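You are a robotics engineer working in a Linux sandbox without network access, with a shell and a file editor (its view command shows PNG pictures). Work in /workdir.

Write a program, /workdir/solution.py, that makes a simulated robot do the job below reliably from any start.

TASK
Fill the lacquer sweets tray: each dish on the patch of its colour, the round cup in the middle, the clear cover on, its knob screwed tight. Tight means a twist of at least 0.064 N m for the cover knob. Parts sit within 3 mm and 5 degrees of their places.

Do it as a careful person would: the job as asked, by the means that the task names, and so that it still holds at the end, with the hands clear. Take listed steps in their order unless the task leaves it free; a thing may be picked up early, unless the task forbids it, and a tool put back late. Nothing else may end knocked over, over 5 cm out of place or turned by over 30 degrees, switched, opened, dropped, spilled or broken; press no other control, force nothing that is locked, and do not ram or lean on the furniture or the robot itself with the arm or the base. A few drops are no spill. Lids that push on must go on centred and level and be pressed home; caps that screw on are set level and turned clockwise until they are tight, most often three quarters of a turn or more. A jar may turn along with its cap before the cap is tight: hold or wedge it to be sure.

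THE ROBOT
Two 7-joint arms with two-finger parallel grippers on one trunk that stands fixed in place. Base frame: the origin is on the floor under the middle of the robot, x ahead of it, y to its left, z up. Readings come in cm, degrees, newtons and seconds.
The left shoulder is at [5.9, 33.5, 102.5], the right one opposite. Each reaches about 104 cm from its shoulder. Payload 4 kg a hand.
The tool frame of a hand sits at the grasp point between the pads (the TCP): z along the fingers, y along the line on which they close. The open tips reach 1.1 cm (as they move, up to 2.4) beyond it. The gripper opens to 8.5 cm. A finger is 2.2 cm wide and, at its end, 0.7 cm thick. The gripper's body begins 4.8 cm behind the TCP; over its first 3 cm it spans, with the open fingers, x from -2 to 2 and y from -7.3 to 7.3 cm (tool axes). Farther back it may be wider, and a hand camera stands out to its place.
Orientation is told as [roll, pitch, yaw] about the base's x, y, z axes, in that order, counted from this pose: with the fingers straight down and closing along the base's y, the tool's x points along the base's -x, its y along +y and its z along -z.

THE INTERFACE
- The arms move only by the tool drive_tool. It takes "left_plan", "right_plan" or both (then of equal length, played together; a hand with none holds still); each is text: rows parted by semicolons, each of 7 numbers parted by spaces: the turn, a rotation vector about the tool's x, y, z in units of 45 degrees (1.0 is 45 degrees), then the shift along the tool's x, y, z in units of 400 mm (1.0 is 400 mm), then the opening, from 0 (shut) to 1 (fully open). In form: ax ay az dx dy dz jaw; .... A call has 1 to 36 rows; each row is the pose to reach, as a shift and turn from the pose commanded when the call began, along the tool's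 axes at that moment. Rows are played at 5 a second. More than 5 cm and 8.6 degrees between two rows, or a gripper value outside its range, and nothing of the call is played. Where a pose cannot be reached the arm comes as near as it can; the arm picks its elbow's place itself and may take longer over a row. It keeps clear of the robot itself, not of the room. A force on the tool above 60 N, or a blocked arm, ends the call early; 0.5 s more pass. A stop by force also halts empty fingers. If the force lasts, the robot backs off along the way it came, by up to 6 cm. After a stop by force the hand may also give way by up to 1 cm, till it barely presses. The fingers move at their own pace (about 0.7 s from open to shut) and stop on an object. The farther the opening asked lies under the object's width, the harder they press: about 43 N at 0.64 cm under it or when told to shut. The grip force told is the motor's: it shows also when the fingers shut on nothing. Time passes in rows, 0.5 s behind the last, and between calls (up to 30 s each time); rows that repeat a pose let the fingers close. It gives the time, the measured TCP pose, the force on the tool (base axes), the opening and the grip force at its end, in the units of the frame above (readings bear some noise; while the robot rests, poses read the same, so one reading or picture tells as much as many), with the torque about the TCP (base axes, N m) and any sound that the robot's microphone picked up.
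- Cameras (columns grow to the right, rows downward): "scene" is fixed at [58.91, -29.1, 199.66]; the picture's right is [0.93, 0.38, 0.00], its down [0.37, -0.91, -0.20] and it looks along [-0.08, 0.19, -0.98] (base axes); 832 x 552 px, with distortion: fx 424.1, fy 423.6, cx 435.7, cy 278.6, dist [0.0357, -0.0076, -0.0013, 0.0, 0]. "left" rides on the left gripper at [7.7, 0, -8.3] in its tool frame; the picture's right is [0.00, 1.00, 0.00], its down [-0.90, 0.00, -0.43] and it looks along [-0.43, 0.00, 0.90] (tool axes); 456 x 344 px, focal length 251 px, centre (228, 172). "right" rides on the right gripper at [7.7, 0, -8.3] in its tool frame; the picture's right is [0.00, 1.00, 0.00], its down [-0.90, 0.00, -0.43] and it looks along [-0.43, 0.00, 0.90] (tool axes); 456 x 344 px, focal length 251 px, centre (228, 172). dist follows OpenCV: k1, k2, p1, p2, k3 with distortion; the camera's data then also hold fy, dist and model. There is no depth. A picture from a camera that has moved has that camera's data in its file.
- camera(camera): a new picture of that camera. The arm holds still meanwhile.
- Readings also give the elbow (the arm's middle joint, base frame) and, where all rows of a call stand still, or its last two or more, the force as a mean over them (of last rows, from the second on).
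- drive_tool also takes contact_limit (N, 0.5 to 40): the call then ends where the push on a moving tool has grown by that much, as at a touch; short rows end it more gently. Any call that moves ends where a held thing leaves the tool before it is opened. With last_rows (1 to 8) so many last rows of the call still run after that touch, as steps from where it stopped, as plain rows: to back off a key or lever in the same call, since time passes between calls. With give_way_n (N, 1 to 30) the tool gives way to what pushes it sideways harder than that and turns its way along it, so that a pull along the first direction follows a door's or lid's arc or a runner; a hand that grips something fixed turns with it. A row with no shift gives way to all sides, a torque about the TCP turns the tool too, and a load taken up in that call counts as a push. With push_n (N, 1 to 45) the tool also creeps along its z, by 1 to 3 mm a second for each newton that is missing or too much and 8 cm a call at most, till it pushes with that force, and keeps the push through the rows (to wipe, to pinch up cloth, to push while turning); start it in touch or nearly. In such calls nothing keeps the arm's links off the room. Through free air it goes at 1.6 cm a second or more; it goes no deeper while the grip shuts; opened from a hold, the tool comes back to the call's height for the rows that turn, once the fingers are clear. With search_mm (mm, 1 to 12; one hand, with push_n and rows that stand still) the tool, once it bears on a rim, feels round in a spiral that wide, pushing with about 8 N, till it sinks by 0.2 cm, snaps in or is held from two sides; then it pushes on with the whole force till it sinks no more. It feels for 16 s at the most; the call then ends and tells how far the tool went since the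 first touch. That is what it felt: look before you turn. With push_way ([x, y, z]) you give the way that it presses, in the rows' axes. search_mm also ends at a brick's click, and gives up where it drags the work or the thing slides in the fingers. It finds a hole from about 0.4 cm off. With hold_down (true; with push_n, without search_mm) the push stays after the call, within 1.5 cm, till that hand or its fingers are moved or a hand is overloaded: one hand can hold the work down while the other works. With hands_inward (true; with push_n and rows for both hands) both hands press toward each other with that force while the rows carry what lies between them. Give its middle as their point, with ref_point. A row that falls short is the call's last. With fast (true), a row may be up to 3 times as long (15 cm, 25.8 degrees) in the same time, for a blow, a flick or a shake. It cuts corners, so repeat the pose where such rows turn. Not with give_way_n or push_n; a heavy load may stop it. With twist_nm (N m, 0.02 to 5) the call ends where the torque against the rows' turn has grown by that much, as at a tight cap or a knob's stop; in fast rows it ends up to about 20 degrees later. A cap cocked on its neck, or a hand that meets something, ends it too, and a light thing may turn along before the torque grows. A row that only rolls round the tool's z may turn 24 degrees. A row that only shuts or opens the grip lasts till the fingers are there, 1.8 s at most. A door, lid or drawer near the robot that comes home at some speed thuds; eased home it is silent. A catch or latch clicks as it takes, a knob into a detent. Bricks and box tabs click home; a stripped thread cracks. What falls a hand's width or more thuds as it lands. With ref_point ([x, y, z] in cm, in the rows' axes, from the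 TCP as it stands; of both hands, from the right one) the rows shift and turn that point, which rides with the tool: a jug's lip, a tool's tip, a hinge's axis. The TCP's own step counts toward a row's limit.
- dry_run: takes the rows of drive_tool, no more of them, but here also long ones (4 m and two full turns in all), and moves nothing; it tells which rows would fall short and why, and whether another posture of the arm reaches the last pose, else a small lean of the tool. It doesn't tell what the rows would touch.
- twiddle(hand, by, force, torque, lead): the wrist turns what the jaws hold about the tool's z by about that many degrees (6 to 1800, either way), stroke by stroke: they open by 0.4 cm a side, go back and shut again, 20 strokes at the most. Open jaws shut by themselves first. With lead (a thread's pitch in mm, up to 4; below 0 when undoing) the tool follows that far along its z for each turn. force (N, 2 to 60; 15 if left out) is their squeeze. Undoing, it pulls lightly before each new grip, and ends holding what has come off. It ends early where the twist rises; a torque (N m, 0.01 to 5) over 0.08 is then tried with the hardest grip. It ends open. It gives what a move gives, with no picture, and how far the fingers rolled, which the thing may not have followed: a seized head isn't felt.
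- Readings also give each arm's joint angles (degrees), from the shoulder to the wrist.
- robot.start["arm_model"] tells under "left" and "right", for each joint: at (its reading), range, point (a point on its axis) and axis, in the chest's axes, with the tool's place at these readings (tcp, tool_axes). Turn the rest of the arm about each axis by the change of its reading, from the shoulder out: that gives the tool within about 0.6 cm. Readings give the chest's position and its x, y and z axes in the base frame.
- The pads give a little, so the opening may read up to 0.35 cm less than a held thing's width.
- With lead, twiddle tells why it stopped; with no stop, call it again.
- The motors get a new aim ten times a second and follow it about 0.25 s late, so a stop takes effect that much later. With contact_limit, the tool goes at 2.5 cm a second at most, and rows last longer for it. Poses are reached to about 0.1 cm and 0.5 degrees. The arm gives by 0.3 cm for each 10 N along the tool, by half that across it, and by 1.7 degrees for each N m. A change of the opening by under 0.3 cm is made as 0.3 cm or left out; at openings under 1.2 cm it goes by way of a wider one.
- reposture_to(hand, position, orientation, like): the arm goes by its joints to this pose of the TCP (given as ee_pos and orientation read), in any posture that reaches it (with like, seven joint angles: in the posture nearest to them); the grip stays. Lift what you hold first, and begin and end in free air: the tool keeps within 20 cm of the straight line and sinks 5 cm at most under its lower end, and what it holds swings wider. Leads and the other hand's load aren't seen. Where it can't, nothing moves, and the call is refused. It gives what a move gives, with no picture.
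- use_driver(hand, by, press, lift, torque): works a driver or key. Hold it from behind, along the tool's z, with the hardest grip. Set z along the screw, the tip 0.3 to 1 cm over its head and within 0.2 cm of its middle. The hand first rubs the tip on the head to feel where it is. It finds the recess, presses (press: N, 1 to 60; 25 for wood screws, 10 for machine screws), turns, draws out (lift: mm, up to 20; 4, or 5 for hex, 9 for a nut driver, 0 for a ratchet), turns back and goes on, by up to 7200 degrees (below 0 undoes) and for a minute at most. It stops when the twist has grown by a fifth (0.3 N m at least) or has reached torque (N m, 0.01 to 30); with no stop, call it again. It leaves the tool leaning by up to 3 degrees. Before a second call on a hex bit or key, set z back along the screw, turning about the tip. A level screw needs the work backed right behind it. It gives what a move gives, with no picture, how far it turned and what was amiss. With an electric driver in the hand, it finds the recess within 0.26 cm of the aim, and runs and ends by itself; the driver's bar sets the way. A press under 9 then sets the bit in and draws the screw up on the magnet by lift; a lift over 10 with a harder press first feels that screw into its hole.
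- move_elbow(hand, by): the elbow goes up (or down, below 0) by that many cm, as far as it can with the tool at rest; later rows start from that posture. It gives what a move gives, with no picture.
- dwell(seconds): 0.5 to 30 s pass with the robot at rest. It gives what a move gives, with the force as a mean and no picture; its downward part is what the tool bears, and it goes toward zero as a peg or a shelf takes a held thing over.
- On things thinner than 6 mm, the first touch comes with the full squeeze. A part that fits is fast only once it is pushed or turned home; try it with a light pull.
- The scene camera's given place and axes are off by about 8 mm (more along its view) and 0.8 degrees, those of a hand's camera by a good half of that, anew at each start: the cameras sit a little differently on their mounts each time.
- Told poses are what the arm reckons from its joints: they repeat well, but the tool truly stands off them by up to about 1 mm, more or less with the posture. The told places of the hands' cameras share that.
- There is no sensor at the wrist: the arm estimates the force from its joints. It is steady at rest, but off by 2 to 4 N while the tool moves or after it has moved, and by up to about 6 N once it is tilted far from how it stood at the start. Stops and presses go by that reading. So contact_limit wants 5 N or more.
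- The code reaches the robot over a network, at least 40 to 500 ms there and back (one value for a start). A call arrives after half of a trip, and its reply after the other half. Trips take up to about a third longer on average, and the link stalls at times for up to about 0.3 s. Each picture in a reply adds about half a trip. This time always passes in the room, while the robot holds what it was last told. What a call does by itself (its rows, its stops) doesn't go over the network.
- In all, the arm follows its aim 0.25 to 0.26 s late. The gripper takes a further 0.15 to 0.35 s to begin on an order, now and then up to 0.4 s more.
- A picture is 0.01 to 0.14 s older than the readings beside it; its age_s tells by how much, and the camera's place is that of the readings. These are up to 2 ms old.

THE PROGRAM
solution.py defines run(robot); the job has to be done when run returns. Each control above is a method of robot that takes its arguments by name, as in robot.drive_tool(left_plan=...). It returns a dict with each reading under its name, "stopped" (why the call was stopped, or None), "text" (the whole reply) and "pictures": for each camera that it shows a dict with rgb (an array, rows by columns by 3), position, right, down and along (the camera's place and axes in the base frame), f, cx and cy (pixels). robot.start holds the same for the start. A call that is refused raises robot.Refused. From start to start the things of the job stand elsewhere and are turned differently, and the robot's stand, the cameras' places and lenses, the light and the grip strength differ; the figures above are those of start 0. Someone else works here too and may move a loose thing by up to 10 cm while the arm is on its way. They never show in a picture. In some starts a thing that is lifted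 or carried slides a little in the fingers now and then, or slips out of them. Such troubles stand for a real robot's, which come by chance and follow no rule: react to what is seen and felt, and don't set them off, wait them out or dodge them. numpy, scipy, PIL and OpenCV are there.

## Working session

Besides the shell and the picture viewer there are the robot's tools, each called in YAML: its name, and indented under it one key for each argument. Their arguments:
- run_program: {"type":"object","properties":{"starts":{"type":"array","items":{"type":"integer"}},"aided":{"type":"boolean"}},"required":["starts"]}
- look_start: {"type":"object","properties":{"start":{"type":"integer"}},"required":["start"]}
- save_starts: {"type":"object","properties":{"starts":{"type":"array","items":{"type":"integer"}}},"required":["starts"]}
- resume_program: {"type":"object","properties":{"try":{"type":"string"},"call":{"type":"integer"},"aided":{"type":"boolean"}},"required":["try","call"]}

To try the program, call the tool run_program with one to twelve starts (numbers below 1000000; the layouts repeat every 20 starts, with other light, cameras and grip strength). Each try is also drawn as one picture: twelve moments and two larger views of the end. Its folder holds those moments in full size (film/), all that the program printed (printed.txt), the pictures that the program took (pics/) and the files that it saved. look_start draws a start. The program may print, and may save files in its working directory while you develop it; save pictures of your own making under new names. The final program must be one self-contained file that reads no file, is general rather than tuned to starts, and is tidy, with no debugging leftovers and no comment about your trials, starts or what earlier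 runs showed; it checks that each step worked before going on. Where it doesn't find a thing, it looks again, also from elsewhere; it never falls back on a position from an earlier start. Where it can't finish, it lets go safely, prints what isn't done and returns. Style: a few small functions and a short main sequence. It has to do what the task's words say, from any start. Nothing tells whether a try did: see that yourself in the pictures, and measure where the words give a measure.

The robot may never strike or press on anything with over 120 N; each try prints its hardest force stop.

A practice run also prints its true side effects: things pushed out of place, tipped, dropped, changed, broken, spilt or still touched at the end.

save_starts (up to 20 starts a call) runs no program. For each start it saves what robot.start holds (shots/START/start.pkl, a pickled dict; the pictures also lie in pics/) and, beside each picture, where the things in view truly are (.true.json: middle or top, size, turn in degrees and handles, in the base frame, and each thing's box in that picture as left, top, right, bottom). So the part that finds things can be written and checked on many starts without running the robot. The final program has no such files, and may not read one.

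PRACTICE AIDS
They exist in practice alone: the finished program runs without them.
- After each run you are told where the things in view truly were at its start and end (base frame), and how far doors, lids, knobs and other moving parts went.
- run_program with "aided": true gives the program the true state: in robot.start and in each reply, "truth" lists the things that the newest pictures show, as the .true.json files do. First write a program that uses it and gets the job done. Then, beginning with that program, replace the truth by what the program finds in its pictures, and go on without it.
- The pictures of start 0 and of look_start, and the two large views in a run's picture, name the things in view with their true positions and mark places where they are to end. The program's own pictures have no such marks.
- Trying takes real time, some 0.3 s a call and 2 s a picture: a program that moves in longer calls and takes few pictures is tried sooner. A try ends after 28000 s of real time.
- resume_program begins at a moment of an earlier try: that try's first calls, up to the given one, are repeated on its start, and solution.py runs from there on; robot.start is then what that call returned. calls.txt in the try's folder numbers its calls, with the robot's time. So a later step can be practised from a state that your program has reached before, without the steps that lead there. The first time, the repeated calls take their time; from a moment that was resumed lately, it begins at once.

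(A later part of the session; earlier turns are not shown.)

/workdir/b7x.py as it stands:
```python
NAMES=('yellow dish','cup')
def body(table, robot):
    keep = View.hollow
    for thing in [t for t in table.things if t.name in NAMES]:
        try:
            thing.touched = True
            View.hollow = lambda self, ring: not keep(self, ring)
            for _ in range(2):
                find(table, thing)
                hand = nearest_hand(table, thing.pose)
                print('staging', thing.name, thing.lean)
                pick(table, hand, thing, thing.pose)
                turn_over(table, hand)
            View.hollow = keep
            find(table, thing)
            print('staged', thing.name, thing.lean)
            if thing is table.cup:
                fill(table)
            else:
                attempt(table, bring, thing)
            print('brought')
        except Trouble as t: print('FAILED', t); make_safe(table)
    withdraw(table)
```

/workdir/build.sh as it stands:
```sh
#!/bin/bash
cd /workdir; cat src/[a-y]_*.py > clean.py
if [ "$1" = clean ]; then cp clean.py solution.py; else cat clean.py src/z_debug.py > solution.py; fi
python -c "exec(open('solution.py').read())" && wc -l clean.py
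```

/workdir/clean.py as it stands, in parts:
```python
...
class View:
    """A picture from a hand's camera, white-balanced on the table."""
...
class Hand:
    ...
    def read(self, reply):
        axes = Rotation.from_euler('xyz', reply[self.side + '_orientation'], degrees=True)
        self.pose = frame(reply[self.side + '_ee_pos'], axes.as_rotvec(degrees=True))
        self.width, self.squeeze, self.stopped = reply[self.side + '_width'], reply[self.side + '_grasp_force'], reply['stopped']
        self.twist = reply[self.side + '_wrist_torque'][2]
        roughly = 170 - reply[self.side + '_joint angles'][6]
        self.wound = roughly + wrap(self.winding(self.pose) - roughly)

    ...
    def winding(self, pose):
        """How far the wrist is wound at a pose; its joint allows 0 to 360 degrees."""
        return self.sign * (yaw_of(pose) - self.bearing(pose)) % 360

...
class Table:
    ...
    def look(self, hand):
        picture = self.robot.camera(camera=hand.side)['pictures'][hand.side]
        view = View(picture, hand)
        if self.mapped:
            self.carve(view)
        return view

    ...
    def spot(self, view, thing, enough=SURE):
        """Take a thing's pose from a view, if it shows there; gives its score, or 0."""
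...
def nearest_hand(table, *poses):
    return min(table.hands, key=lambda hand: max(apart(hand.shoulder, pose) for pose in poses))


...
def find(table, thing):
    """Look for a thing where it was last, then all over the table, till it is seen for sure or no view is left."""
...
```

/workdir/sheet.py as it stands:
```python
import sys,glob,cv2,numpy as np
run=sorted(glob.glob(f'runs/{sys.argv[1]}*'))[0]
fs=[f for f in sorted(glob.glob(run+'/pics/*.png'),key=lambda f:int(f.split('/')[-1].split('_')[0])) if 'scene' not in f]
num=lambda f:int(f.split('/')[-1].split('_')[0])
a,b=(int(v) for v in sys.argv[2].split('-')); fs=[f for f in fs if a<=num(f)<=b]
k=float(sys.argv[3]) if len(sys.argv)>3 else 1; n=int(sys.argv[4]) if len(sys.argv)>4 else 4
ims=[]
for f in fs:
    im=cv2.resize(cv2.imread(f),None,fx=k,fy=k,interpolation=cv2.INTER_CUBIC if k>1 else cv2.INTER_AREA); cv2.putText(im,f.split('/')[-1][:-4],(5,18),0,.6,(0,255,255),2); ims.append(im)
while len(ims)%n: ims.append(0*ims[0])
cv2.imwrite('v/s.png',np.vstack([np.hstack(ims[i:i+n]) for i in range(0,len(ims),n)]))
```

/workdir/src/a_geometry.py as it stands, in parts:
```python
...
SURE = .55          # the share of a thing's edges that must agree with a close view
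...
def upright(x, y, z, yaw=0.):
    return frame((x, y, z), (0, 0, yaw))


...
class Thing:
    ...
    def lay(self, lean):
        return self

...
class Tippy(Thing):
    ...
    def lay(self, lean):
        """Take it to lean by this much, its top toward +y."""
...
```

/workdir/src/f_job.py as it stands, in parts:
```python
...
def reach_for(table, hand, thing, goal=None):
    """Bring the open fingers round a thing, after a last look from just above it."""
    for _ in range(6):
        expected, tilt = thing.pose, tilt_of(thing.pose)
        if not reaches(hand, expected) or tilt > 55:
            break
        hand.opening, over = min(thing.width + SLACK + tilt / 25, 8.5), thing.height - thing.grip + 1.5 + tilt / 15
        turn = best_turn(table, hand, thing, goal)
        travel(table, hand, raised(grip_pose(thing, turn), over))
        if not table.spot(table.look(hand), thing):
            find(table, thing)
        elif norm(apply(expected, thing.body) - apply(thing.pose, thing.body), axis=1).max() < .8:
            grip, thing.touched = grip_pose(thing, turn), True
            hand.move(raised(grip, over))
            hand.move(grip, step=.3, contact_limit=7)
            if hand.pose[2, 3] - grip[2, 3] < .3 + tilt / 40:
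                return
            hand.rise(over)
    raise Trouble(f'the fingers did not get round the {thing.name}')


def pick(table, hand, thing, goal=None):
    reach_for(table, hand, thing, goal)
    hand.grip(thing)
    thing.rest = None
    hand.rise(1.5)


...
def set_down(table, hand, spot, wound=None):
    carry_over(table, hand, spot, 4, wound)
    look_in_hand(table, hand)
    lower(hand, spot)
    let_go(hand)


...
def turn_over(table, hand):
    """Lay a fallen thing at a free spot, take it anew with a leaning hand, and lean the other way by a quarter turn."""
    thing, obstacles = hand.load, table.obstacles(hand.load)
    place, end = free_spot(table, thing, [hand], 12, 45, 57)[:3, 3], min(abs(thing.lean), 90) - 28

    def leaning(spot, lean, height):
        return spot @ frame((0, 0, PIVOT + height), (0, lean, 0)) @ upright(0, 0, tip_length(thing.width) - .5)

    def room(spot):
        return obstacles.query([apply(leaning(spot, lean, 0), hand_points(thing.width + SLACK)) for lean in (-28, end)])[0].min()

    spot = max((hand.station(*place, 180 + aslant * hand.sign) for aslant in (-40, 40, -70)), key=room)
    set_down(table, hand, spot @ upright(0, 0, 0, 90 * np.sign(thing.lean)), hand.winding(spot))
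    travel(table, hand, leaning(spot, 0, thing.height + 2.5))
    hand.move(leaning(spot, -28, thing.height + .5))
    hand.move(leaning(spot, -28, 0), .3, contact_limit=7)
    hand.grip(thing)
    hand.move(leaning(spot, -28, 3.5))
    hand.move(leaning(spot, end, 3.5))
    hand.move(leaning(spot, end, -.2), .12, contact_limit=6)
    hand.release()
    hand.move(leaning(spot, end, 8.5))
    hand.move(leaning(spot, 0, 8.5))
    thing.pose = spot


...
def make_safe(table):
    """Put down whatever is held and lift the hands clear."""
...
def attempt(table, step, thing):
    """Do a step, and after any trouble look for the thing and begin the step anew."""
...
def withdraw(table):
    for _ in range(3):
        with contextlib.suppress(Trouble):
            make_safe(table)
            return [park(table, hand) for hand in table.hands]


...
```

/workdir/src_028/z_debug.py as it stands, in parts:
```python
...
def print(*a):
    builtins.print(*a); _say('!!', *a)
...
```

View /workdir/v/s.png

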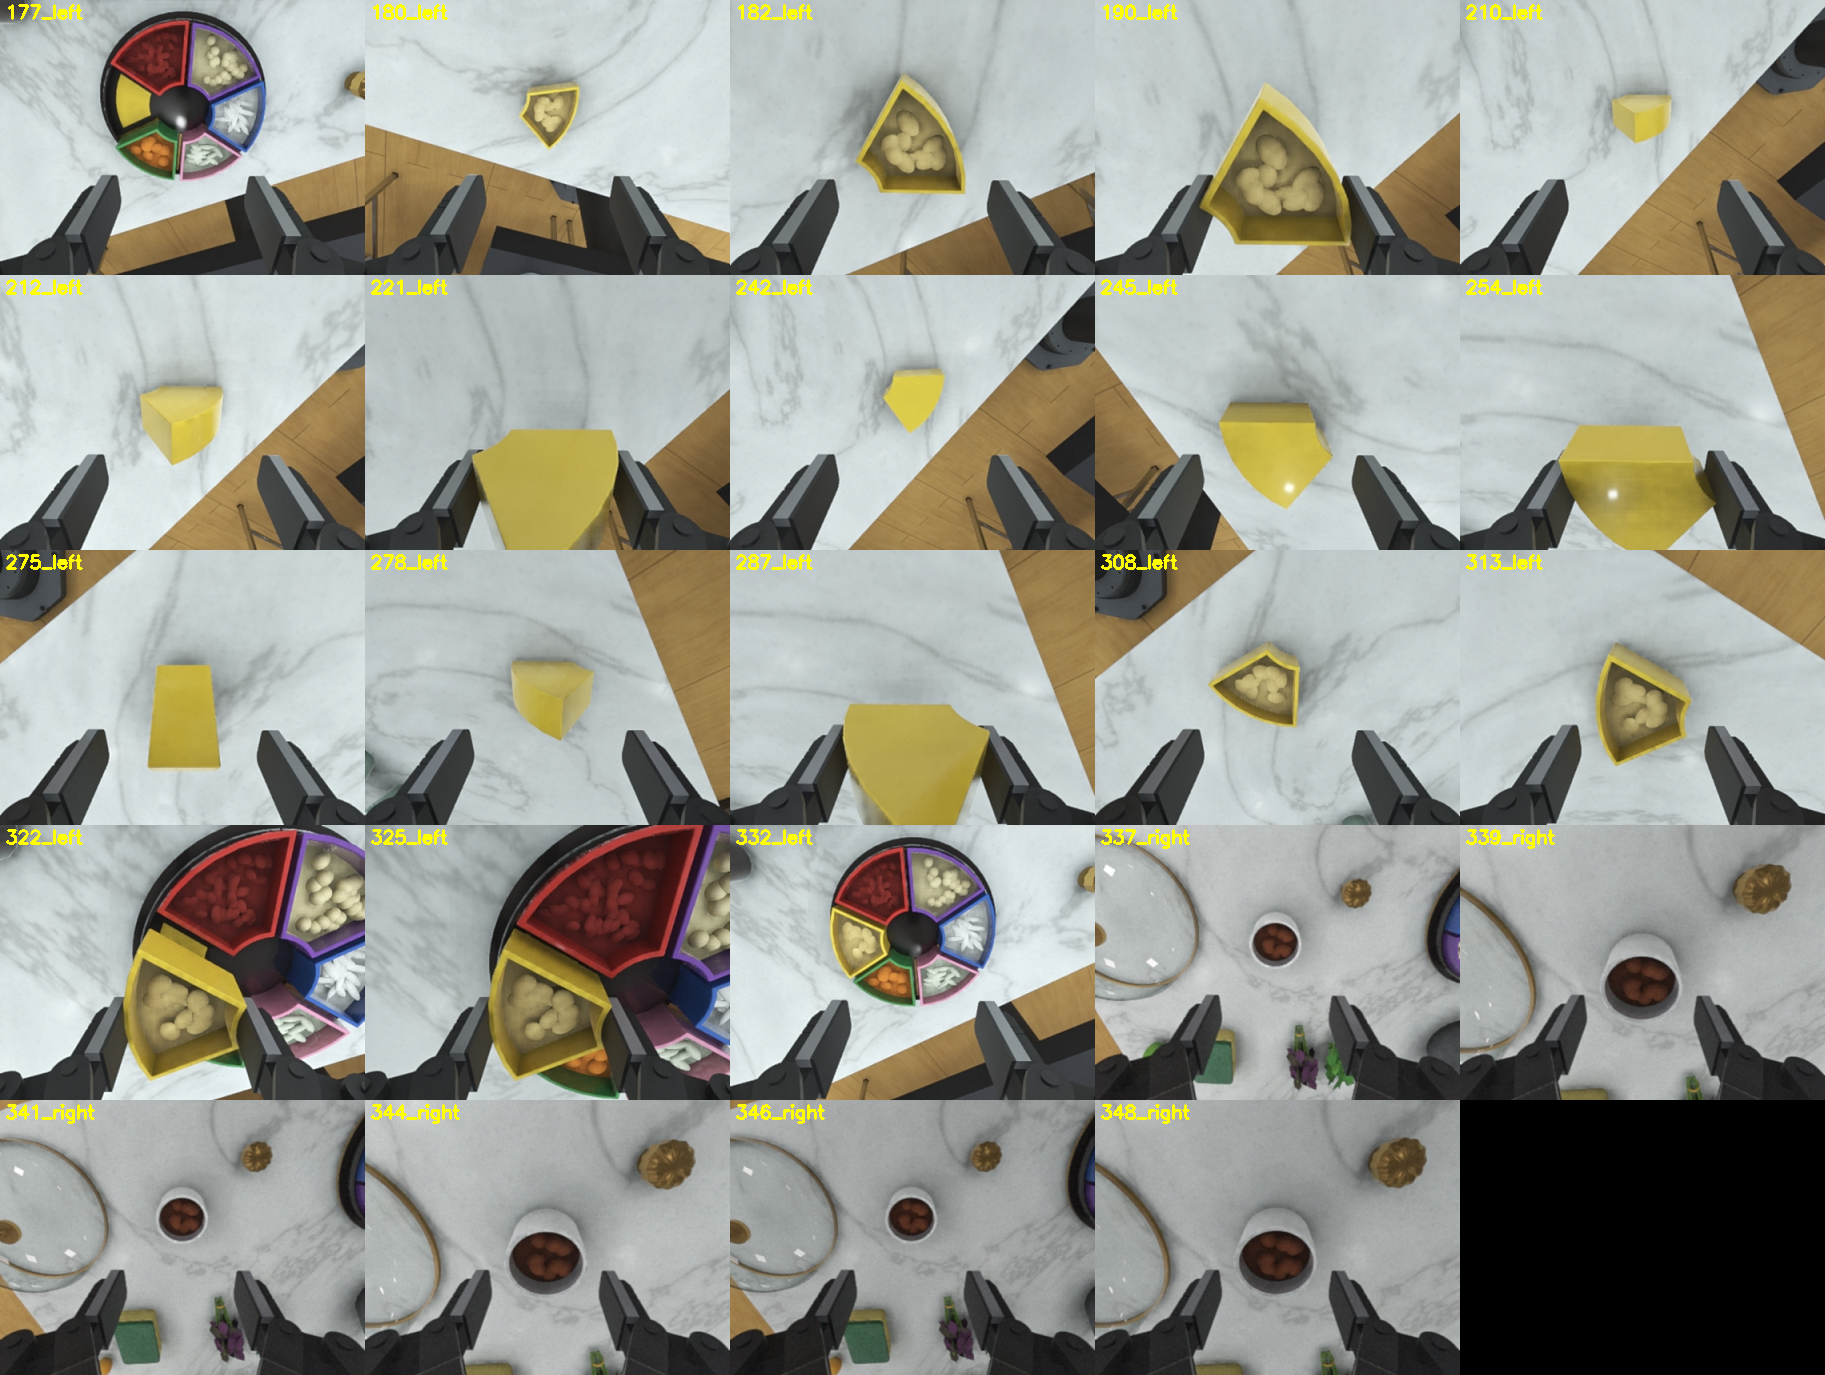

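```bash
cd /workdir; python - <<'E'
s=open('src/f_job.py').read()
s=s.replace("if not table.spot(table.look(hand), thing):\n            find","if not table.spot(table.look(hand), thing, SURE - .1 * bool(thing.lean)):\n            find")
open('src/f_job.py','w').write(s)
E
cat > b7.py <<'E'
def body(table, robot):
    keep = View.hollow
    for thing in [t for t in table.things if t.name in NAMES]:
        thing.touched = True
        View.hollow = lambda self, ring: not keep(self, ring)
        def stage(table, thing):
            find(table, thing)
            hand = nearest_hand(table, thing.pose)
            print('staging', thing.name, thing.lean)
            pick(table, hand, thing, thing.pose)
            turn_over(table, hand)
        try:
            for _ in range(2): attempt(table, stage, thing)
            View.hollow = keep
            find(table, thing)
            print('staged', thing.name, thing.lean)
            attempt(table, bring, thing)
            print('brought')
        except Trouble as t: print('FAILED', t); make_safe(table)
    withdraw(table)
E
(echo "NAMES=('cup',)"; cat b7.py) > b7x.py; python mkresume.py 029 147 b7x.py; sed -n '/^3[0-9][0-9]\|^2[89][0-9]/p' runs/029_start40/calls.txt | cut -c1-100 | sed -n 1,20p
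```

```text
1105 clean.py
280 647.8 s drive_tool
281 648.2 s camera
282 649.5 s drive_tool
283 654.1 s drive_tool
284 655.5 s drive_tool
285 657.2 s drive_tool
286 659.4 s drive_tool
287 659.8 s camera
288 664.9 s drive_tool
289 669.7 s drive_tool
290 671.1 s drive_tool
291 675.0 s drive_tool
292 675.3 s camera
293 679.4 s drive_tool
294 679.7 s camera
295 683.2 s drive_tool
296 683.5 s camera
297 687.5 s drive_tool
298 687.9 s camera
299 691.4 s drive_tool
```

resume_program:
  try: "029_start40"
  call: 292

```text
start 40: the program ran to its end; ended at 976 s after 136 calls; force stops 0; side effects: none; picture: runs/030_start40/film.png
truly, at the start (base frame, cm): lacquer sweets tray middle [61.5, 3.2, 83.0], turned -88.0 degrees; red sweets dish middle [67.2, 20.3, 83.5], turned -109.0 degrees; yellow sweets dish middle [55.3, 46.1, 83.5], turned 177.0 degrees; green sweets dish middle [67.9, -12.9, 83.5], turned -97.0 degrees; pink sweets dish middle [55.6, 20.3, 83.5], turned 97.0 degrees; blue sweets dish middle [68.3, 33.2, 83.5], turned -60.0 degrees; purple sweets dish middle [49.2, -13.5, 83.5], turned 92.0 degrees; round sweets cup middle [60.6, -25.5, 84.2], turned 24.0 degrees; clear tray cover middle [56.8, -44.5, 85.0], turned -140.0 degrees; cover knob middle [56.3, -16.1, 83.5], turned -126.0 degrees
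truly, at the end (base frame, cm): lacquer sweets tray middle [61.5, 3.2, 83.0], turned -88.0 degrees; red sweets dish middle [67.2, 3.4, 84.3], turned -88.0 degrees; yellow sweets dish middle [54.3, 48.0, 84.6], turned 136.0 degrees; green sweets dish middle [58.5, 8.1, 84.3], turned 32.0 degrees; pink sweets dish middle [55.8, 3.0, 84.3], turned 93.0 degrees; blue sweets dish middle [58.9, -1.8, 84.3], turned 153.0 degrees; purple sweets dish middle [64.5, -1.5, 84.3], turned -147.0 degrees; round sweets cup middle [61.5, 3.2, 85.0], turned -179.0 degrees; clear tray cover middle [56.8, -44.5, 85.0], turned -140.0 degrees; cover knob middle [56.3, -16.1, 83.5], turned -125.0 degrees
staging cup 180
staging cup 90
staged cup 180
brought
```

```bash
cd /workdir; grep -E "search|^>|!!|hold|stopped" runs/030_start40/debug.txt | cut -c1-150 | grep -v "lower\|let_go" | head -120; rm -f v/s.png; python sheet.py 030 293-600 0.8 5
```

```text
> find  cup
     search cup0 (60.43,-25.52,82.00 y0.0 t0.0) 0.27
     search cup90 (60.88,-25.39,82.00 y-0.2 t0.0) 0.20
     search cup-90 (69.88,-48.96,82.00 y174.2 t0.0) 0.33
     search cup180 (60.49,-25.53,82.00 y0.0 t0.0) 0.99
!! staging cup 180
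> pick  right cup
     search cup0 (60.45,-25.48,82.00 y0.0 t0.0) 0.20
     search cup90 (60.55,-24.99,82.00 y1.2 t0.0) 0.18
     search cup-90 (60.55,-24.99,82.00 y1.2 t0.0) 0.18
     search cup180 (60.58,-25.55,82.00 y0.0 t0.0) 0.53
> turn_over  right
     hold (-0.02,0.02,-2.88 y15.0 t0.2) -> (-0.18,-0.01,-2.38 y15.0 t0.2) [ 0. -0.  0.]
  15 t708.4 r n20 (61.92,-25.86,84.85 y118.0 t0.2) w250 j7 -44.7 jaw 5.8 22.5 F[3.3, -0.3, 1.6] Tz 0.12 {'contact_limit': 6} stopped in row 17 (right 
  24 t730.4 r n20 (61.44,-24.88,85.75 y117.6 t61.4) w251 j7 -85.5 jaw 5.8 27.4 F[1.1, -3.3, 0.0] Tz -0.01 {'contact_limit': 6} stopped in row 20 (righ
> find  cup
     search cup0 (60.52,-25.88,82.00 y117.6 t0.0) 0.23
     search cup90 (60.55,-25.88,82.00 y-152.5 t0.0) 0.80
     search cup-90 (60.23,-25.85,82.00 y116.2 t0.0) 0.39
     search cup180 (60.59,-25.81,82.00 y0.0 t0.0) 0.09
!! staging cup 90
> pick  right cup
     search cup0 (52.76,-26.85,82.00 y0.0 t0.0) 0.15
     search cup90 (60.53,-25.88,82.00 y-152.7 t0.0) 0.70
     search cup-90 (60.53,-25.88,82.00 y-152.7 t0.0) 0.21
     search cup180 (52.73,-16.90,82.00 y0.0 t0.0) 0.09
> turn_over  right
     hold (-0.04,0.02,-2.87 y90.1 t0.3) -> (-0.04,0.02,-2.87 y90.1 t0.3) [ 0. -0. -0.]
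  42 t768.7 r n18 (62.02,-25.97,84.87 y117.6 t0.1) w250 j7 -44.1 jaw 5.76 27.2 F[3.0, 2.9, 2.1] Tz 0.07 {'contact_limit': 6} stopped in row 17 (right 
  52 t792.4 r n20 (61.45,-24.86,85.78 y117.5 t61.4) w251 j7 -84.7 jaw 5.72 27.7 F[1.6, -1.8, 1.6] Tz -0.15 {'contact_limit': 6} stopped in row 20 (rig
> find  cup
     search cup0 (61.45,-25.20,82.00 y117.6 t0.0) 0.13
     search cup90 (61.00,-25.15,82.00 y124.5 t0.0) 0.26
     search cup-90 (61.00,-25.15,82.00 y124.5 t0.0) 0.26
     search cup180 (61.43,-25.15,82.00 y117.6 t0.0) 0.81
!! staged cup 180
> bring  cup
> pick  right cup
     search cup0 (61.51,-25.24,82.00 y117.6 t0.0) 0.03
     search cup90 (61.45,-25.11,82.00 y115.5 t0.0) 0.15
     search cup-90 (61.45,-25.11,82.00 y115.5 t0.0) 0.15
     search cup180 (61.49,-25.21,82.00 y117.6 t0.0) 0.71
> turn_over  right
     hold (-0.02,0.01,-2.90 y-0.0 t0.3) -> (0.12,-0.04,-2.92 y-0.0 t3.6) [-3.1   1.95 -0.  ]
  69 t829.1 r n18 (62.25,-26.14,85.04 y117.7 t3.1) w250 j7 -44.6 jaw 5.76 26.2 F[1.2, -0.1, 0.6] Tz -0.02 {'contact_limit': 6} stopped in row 17 (righ
  79 t852.0 r n11 (61.46,-24.82,85.61 y117.5 t60.6) w251 j7 -82.5 jaw 5.76 23.8 F[2.4, -2.4, 2.1] Tz -0.26 {'contact_limit': 6} stopped in row 2 (righ
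> pick  right cup
     search cup0 (61.76,-25.59,82.00 y117.6 t0.0) 0.07
     search cup90 (61.77,-25.54,82.00 y111.4 t0.0) 0.26
     search cup-90 (61.77,-25.54,82.00 y111.4 t0.0) 0.26
     search cup180 (53.96,-20.57,82.00 y0.0 t0.0) 0.12
> find  cup
     search cup0 (61.80,-25.33,82.00 y117.6 t0.0) 0.07
     search cup90 (61.87,-25.36,82.00 y-151.9 t0.0) 0.82
     search cup-90 (61.87,-25.37,82.00 y28.1 t0.0) 0.84
     search cup180 (61.78,-25.27,82.00 y117.6 t0.0) 0.33
     search cup0 (61.66,-25.34,82.00 y28.1 t0.0) 0.07
     search cup90 (61.34,-24.38,82.00 y27.5 t0.0) 0.29
     search cup-90 (61.83,-25.25,82.00 y28.7 t0.0) 0.66
     search cup180 (61.60,-25.03,82.00 y28.1 t0.0) 0.27
> turn_over  right
     hold (0.02,0.01,-2.90 y-89.9 t0.2) -> (0.02,0.01,-2.90 y-89.9 t0.2) [ 0. -0. -0.]
  99 t892.1 r n18 (62.01,-26.01,86.31 y117.5 t0.2) w250 j7 -43.4 jaw 5.72 27.9 F[2.9, 0.5, 1.9] Tz 0.02 {'contact_limit': 6} stopped in row 6 (right h
  109 t914.6 r n20 (61.43,-24.88,85.77 y117.5 t61.4) w251 j7 -81.2 jaw 5.76 23.0 F[2.6, -2.9, -1.4] Tz -0.15 {'contact_limit': 6} stopped in row 19 (r
> pick  right cup
     search cup0 (61.89,-24.87,82.00 y117.6 t0.0) 0.82
     search cup90 (65.56,-36.09,82.00 y-59.4 t0.0) 0.19
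     search cup-90 (67.15,-36.53,82.00 y0.5 t0.0) 0.16
     search cup180 (61.94,-24.85,82.00 y117.6 t0.0) 0.22
     search cup0 (61.87,-24.87,82.00 y117.6 t0.0) 0.69
     search cup90 (61.93,-25.00,82.00 y120.0 t0.0) 0.19
     search cup-90 (69.03,-24.51,82.00 y1.8 t0.0) 0.14
     search cup180 (62.00,-24.86,82.00 y117.6 t0.0) 0.17
> set_on  right tray 
     hold (-0.01,-0.00,-5.24 y89.9 t0.1) -> (0.08,-0.02,-5.33 y89.9 t0.2) [0.03 0.   0.  ]
     search tray0 (61.50,3.21,82.00 y2.3 t0.0) 0.79
     hold (0.08,-0.02,-5.33 y89.9 t0.2) -> (0.06,-0.01,-5.30 y89.9 t0.2) [ 0. -0.  0.]
     search tray0 (61.48,3.19,82.00 y2.2 t0.0) 0.47
  128 t952.0 r n18 (61.46,3.10,88.03 y53.4 t0.4) w340 j7 -137.8 jaw 5.76 27.3 F[1.7, 3.0, 0.6] Tz -0.05 {'contact_limit': 6} stopped in row 18 (right 
> review  cup
     search tray0 (61.46,3.22,82.00 y2.3 t0.0) 0.50
!! brought
> make_safe 
```

View /workdir/v/s.png

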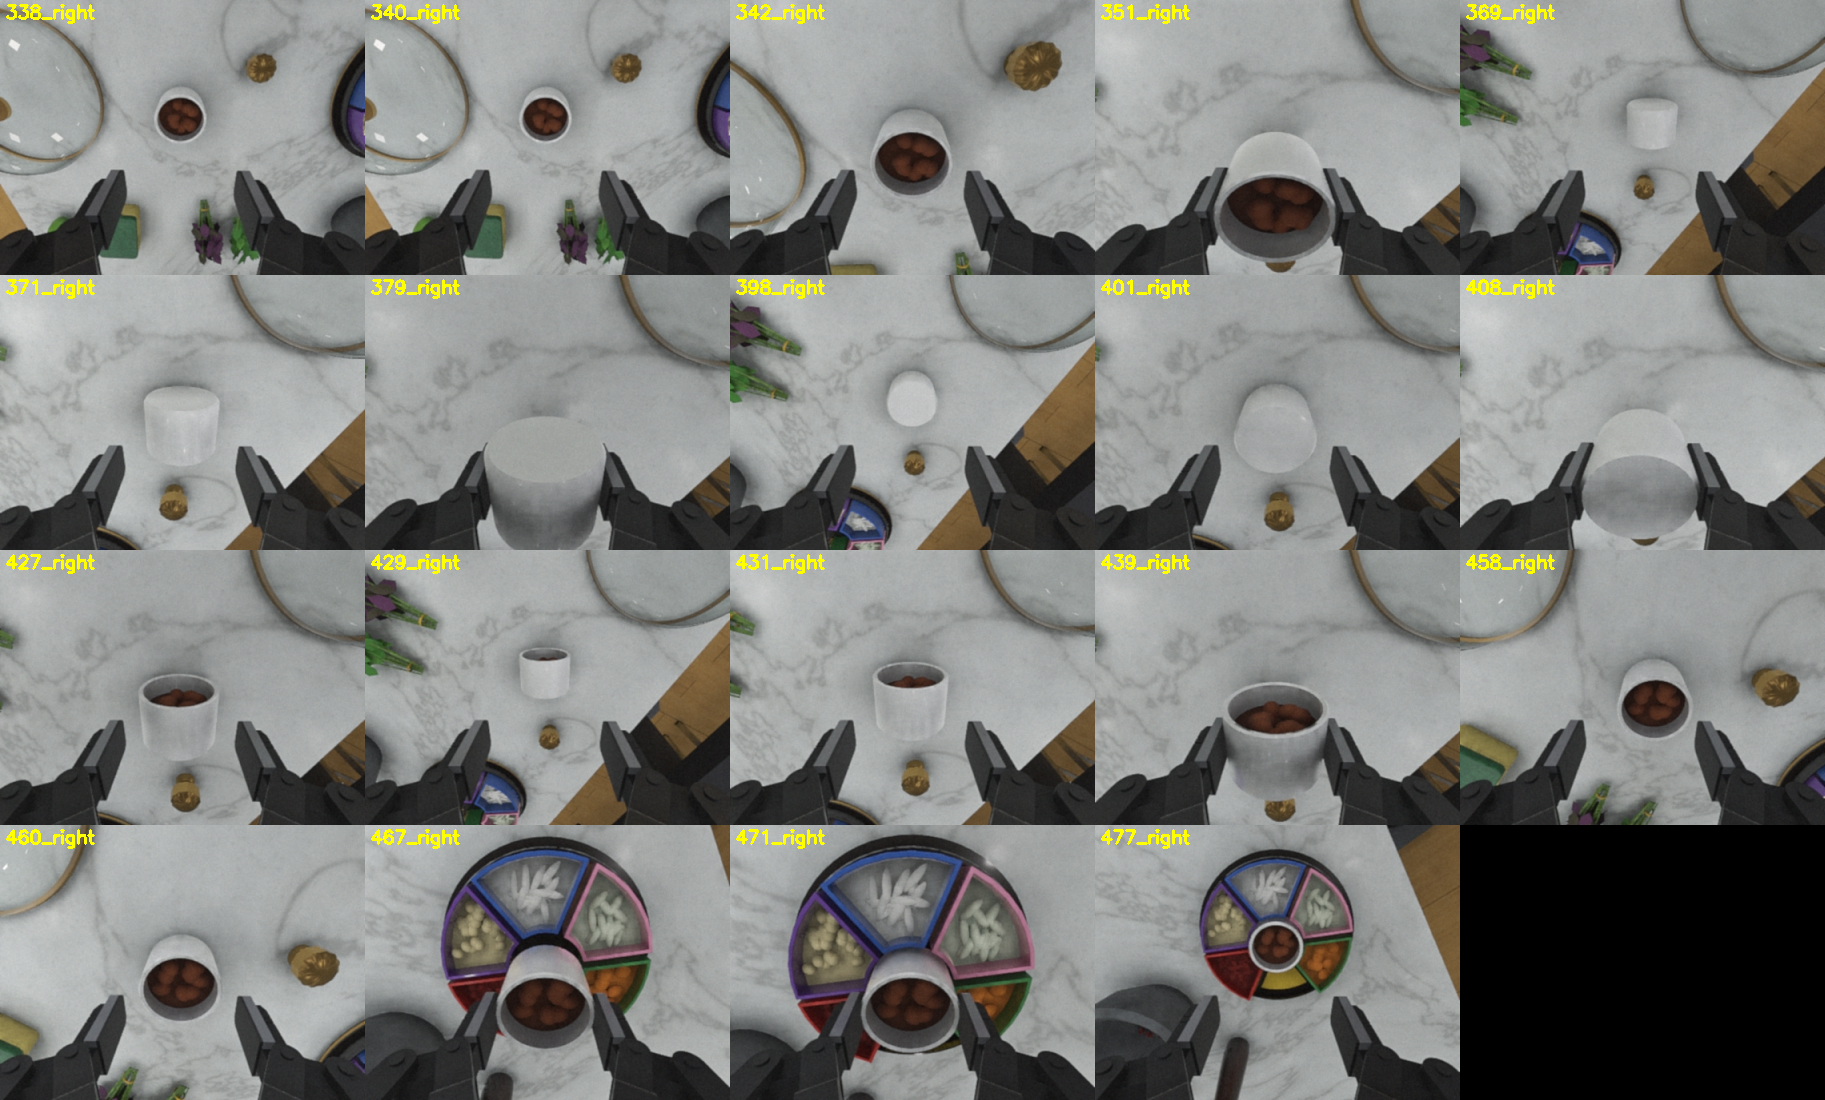

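```bash
cd /workdir; python - <<'E'
s=open('src/f_job.py').read()
s=s.replace("""    set_down(table, hand, spot @ upright(0, 0, 0, 90 * np.sign(thing.lean)), hand.winding(spot))
""","""    laid = spot @ upright(0, 0, 0, 90 * np.sign(thing.lean))
    set_down(table, hand, laid, hand.winding(spot))
""").replace("    thing.pose = spot\n","    thing.pose = laid\n")
open('src/f_job.py','w').write(s)
E
cat > b8.py <<'E'
def body(table, robot):
    global look_in_hand
    knob, keep = table.knob, look_in_hand
    knob.touched = True
    def stage(table, knob):
        global look_in_hand
        find(table, knob)
        print('staging from', knob.lean)
        hand = nearest_hand(table, knob.pose)
        pick(table, hand, knob, knob.pose)
        if knob.lean: hand.hold = hand.hold @ upright(0, 0, 0, 180)
        knob.lay(90 if knob.lean else 180)
        look_in_hand = lambda *a: None
        try: turn_over(table, hand)
        finally: look_in_hand = keep
    try:
        for _ in range(3):
            attempt(table, stage, knob)
            find(table, knob)
            print('staged', knob.lean)
            if knob.lean == 180: break
        attempt(table, start_knob, knob)
        print('started')
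    except Trouble as t: print('FAILED', t)
    withdraw(table)
E
grep -n -E "^> start_knob" -B6 -A6 runs/019_start40/debug.txt | cut -c1-150; sed -n '190,205p' runs/019_start40/calls.txt
```

```text
424-     seated? pink dish (-0.02,0.02,0.00 y0.9 t0.0) 0.98
425-     seated? red dish (-0.10,-0.05,0.00 y-0.4 t0.0) 0.82
426-     seated? blue dish (-0.01,0.06,0.00 y0.7 t0.0) 0.84
427-     seated? yellow dish (-0.01,-0.10,0.00 y-0.3 t0.0) 0.65
428-     seated? cup (-0.02,-0.05,0.00 y-0.0 t0.0) 1.00
429-   < review True pur(-0.15,0.06,0.00 y0.9 t0.0) gre(0.01,-0.10,0.00 y-0.2 t0.0) pin(-0.02,0.02,0.00 y0.9 t0.0) red(-0.10,-0.05,0.00 y-0.4 t0.0) bl
430:> start_knob  knob
431-> pick  right knob
432-  201 t428.7 r n12 (56.23,-16.19,88.87 y-0.1 t0.2) w19 j7 152.5 jaw 3.96 0.1 F[0.5, 1.6, -0.7] Tz 0.01   
433-  202 LOOK right
434-     search knob0 (56.28,-16.20,82.00 y0.0 t0.0) 0.88
435-     search knob73 (56.23,-16.29,82.00 y128.9 t0.0) 0.44
436-     search knob90 (56.80,-16.16,82.00 y-81.1 t0.0) 0.38
190 408.6 s drive_tool
191 411.2 s drive_tool
192 411.5 s camera
193 412.7 s drive_tool
194 417.5 s drive_tool
195 419.0 s drive_tool
196 420.5 s drive_tool
197 422.5 s drive_tool
198 422.9 s camera
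199 424.7 s drive_tool
200 425.1 s camera
201 428.7 s drive_tool
202 429.0 s camera
203 430.6 s drive_tool
204 434.0 s drive_tool
205 436.3 s drive_tool
```

```bash
cd /workdir; python mkresume.py 019_start40 202 b8.py
```

```text
1106 clean.py
```

resume_program:
  try: "019_start40"
  call: 200

```text
start 40: the program ran to its end; ended at 758 s after 145 calls; force stops 0; side effects: none; picture: runs/031_start40/film.png
truly, at the start (base frame, cm): lacquer sweets tray middle [61.5, 3.2, 83.0], turned -88.0 degrees; red sweets dish middle [67.2, 20.3, 83.5], turned -109.0 degrees; yellow sweets dish middle [55.3, 46.1, 83.5], turned 177.0 degrees; green sweets dish middle [67.9, -12.9, 83.5], turned -97.0 degrees; pink sweets dish middle [55.6, 20.3, 83.5], turned 97.0 degrees; blue sweets dish middle [68.3, 33.2, 83.5], turned -60.0 degrees; purple sweets dish middle [49.2, -13.5, 83.5], turned 92.0 degrees; round sweets cup middle [60.6, -25.5, 84.2], turned 24.0 degrees; clear tray cover middle [56.8, -44.5, 85.0], turned -140.0 degrees; cover knob middle [56.3, -16.1, 83.5], turned -126.0 degrees
truly, at the end (base frame, cm): lacquer sweets tray middle [61.5, 3.2, 83.0], turned -88.0 degrees; red sweets dish middle [67.2, 3.3, 84.3], turned -88.0 degrees; yellow sweets dish middle [64.5, 8.1, 84.8], turned 91.0 degrees; green sweets dish middle [58.5, 8.1, 84.3], turned 32.0 degrees; pink sweets dish middle [55.8, 3.0, 84.3], turned 92.0 degrees; blue sweets dish middle [58.9, -1.8, 84.3], turned 153.0 degrees; purple sweets dish middle [64.6, -1.6, 84.3], turned -148.0 degrees; round sweets cup middle [61.1, 3.0, 87.1], turned 76.0 degrees; clear tray cover middle [56.9, -44.4, 85.0], turned -140.0 degrees; cover knob middle [56.9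, -44.4, 89.3], turned -99.0 degrees
truly, parts that move: citrus press ram slides from 0 (shut) to 70 (open) mm: 0 at the start, 0 to 0 on the way, 0 at the end
staging from 0
staged 90
staging from 90
Trouble: the knob slipped out of the fingers
staging from 90
staged 180
started
```

```bash
cd /workdir; grep -E "search|^>|!!|hold|stopped" runs/031_start40/debug.txt | cut -c1-150 | grep -v "lower\|let_go" | head -120; rm -f v/s.png; python sheet.py 031 201-600 0.8 5
```

```text
> find  knob
     search knob0 (56.28,-16.17,82.00 y0.0 t0.0) 0.78
     search knob73 (56.43,-16.26,82.00 y124.9 t0.0) 0.41
     search knob90 (56.79,-16.25,82.00 y-107.0 t0.0) 0.48
     search knob180 (56.57,-16.19,82.00 y0.0 t0.0) 0.62
!! staging from 0
> pick  right knob
     search knob0 (56.31,-16.17,82.00 y0.0 t0.0) 0.91
     search knob73 (56.21,-16.29,82.00 y128.7 t0.0) 0.42
     search knob90 (56.87,-16.16,82.00 y-98.0 t0.0) 0.41
     search knob180 (56.53,-16.15,82.00 y0.0 t0.0) 0.49
> turn_over  right
  15 t461.4 r n18 (55.07,-18.99,85.28 y156.6 t0.4) w220 j7 -17.5 jaw 2.96 22.7 F[2.5, 0.4, -0.5] Tz -0.01 {'contact_limit': 6} stopped in row 18 (righ
> find  knob
     search knob0 (54.93,-19.06,82.00 y-113.6 t0.0) 0.58
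     search knob73 (54.50,-18.86,82.00 y65.0 t0.0) 0.66
     search knob90 (54.43,-18.82,82.00 y66.0 t0.0) 0.90
     search knob180 (54.75,-18.97,82.00 y-113.6 t0.0) 0.52
!! staged 90
> find  knob
     search knob0 (54.86,-19.04,82.00 y0.0 t0.0) 0.48
     search knob73 (54.46,-18.83,82.00 y64.7 t0.0) 0.67
     search knob90 (54.42,-18.82,82.00 y65.2 t0.0) 0.87
     search knob180 (54.66,-18.92,82.00 y66.0 t0.0) 0.47
!! staging from 90
> pick  right knob
     search knob0 (54.92,-19.06,82.00 y0.0 t0.0) 0.48
     search knob73 (54.39,-18.82,82.00 y65.0 t0.0) 0.52
     search knob90 (54.44,-18.84,82.00 y65.5 t0.0) 0.84
     search knob180 (54.93,-19.04,82.00 y65.2 t0.0) 0.36
> turn_over  right
  40 t511.6 r n4 (53.99,-20.02,89.28 y155.4 t0.2) w220 j7 -15.1 jaw 2.0 0.1 F[1.9, 1.8, -0.6] Tz -0.15  stopped in row 4 (right hand): the held thing 
!! Trouble: the knob slipped out of the fingers
> make_safe 
> find  knob
     search knob0 (52.47,-13.96,82.00 y0.0 t0.0) 0.42
     search knob73 (51.99,-14.21,82.00 y158.9 t0.0) 0.56
     search knob90 (51.90,-14.19,82.00 y150.9 t0.0) 0.83
     search knob180 (52.39,-13.68,82.00 y0.0 t0.0) 0.31
> find  knob
     search knob0 (52.17,-13.79,82.00 y150.9 t0.0) 0.48
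     search knob73 (51.93,-14.19,82.00 y153.8 t0.0) 0.66
     search knob90 (51.86,-14.19,82.00 y149.5 t0.0) 0.78
     search knob180 (51.88,-13.81,82.00 y0.0 t0.0) 0.37
!! staging from 90
> pick  right knob
     search knob0 (52.17,-13.66,82.00 y0.0 t0.0) 0.48
     search knob73 (52.25,-13.23,82.00 y-10.4 t0.0) 0.48
     search knob90 (51.87,-14.11,82.00 y148.8 t0.0) 0.84
     search knob180 (52.11,-13.68,82.00 y149.5 t0.0) 0.43
> turn_over  right
  56 t547.9 r n18 (50.03,-17.93,85.25 y159.2 t0.4) w220 j7 -12.8 jaw 2.88 27.7 F[1.5, 1.8, 1.7] Tz 0.01 {'contact_limit': 6} stopped in row 17 (right 
> find  knob
     search knob0 (49.83,-17.98,82.00 y0.0 t0.0) 0.68
     search knob73 (50.42,-18.23,82.00 y-120.1 t0.0) 0.35
     search knob90 (50.29,-18.17,82.00 y-130.5 t0.0) 0.35
     search knob180 (50.09,-17.98,82.00 y-110.7 t0.0) 0.90
!! staged 180
> start_knob  knob
> pick  right knob
     search knob0 (49.94,-18.10,82.00 y-110.7 t0.0) 0.42
     search knob73 (49.75,-18.21,82.00 y129.6 t0.0) 0.66
     search knob90 (49.75,-18.39,82.00 y139.8 t0.0) 0.47
     search knob180 (50.10,-17.94,82.00 y-110.7 t0.0) 0.94
> turn_over  right
     hold (0.00,-0.02,-3.28 y-149.8 t0.1) -> (-0.06,-0.01,-3.13 y-149.8 t0.1) [ 0. -0.  0.]
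  84 t616.2 r n19 (49.95,-18.02,85.28 y159.4 t0.4) w220 j7 98.0 jaw 2.88 27.5 F[2.7, 1.1, 2.2] Tz -0.12 {'contact_limit': 6} stopped in row 17 (right 
> pick  right knob
     search knob0 (50.01,-18.03,82.00 y-110.7 t0.0) 0.39
     search knob73 (50.32,-18.15,82.00 y-110.2 t0.0) 0.81
     search knob90 (50.45,-18.19,82.00 y-109.6 t0.0) 0.95
     search knob180 (49.91,-18.03,82.00 y0.0 t0.0) 0.51
> turn_over  right
     hold (0.02,0.01,-3.24 y90.1 t0.1) -> (-0.10,-0.02,-3.11 y91.2 t0.1) [0.   0.   1.12]
  109 t670.2 r n19 (49.91,-17.95,85.42 y158.3 t0.1) w221 j7 99.3 jaw 2.88 27.0 F[2.2, 0.6, -0.3] Tz -0.06 {'contact_limit': 6} stopped in row 16 (righ
  119 t693.9 r n11 (48.46,-17.43,85.01 y159.0 t62.3) w222 j7 3.6 jaw 2.88 27.5 F[4.8, -3.8, 0.3] Tz 0.02 {'contact_limit': 6} stopped in row 8 (right 
> pick  right knob
     search knob0 (50.02,-18.06,82.00 y-110.7 t0.0) 0.90
     search knob73 (50.00,-18.25,82.00 y-162.9 t0.0) 0.42
     search knob90 (50.04,-18.34,82.00 y-169.2 t0.0) 0.35
     search knob180 (49.87,-17.87,82.00 y0.0 t0.0) 0.45
> set_on  right cover  
     hold (0.03,-0.00,-3.26 y90.0 t0.1) -> (0.06,-0.01,-3.29 y90.0 t0.1) [-0.  0. -0.]
     search cover0 (56.84,-44.50,82.00 y0.0 t0.0) 1.00
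  135 t727.8 r n9 (56.88,-44.46,91.09 y-144.5 t0.2) w132 j7 175.0 jaw 2.88 27.6 F[1.1, -0.1, 0.8] Tz -0.07 {'contact_limit': 6} stopped in row 8 (righ
> lifts_cover  right
  139 t741.6 r n11 (56.92,-44.45,91.00 y-84.1 t0.1) w432 j7 -111.8 jaw 2.88 27.6 F[1.6, -0.2, 2.8] Tz -0.01 {'contact_limit': 6} stopped in row 11 (ri
!! started
> make_safe 
> make_safe 
```

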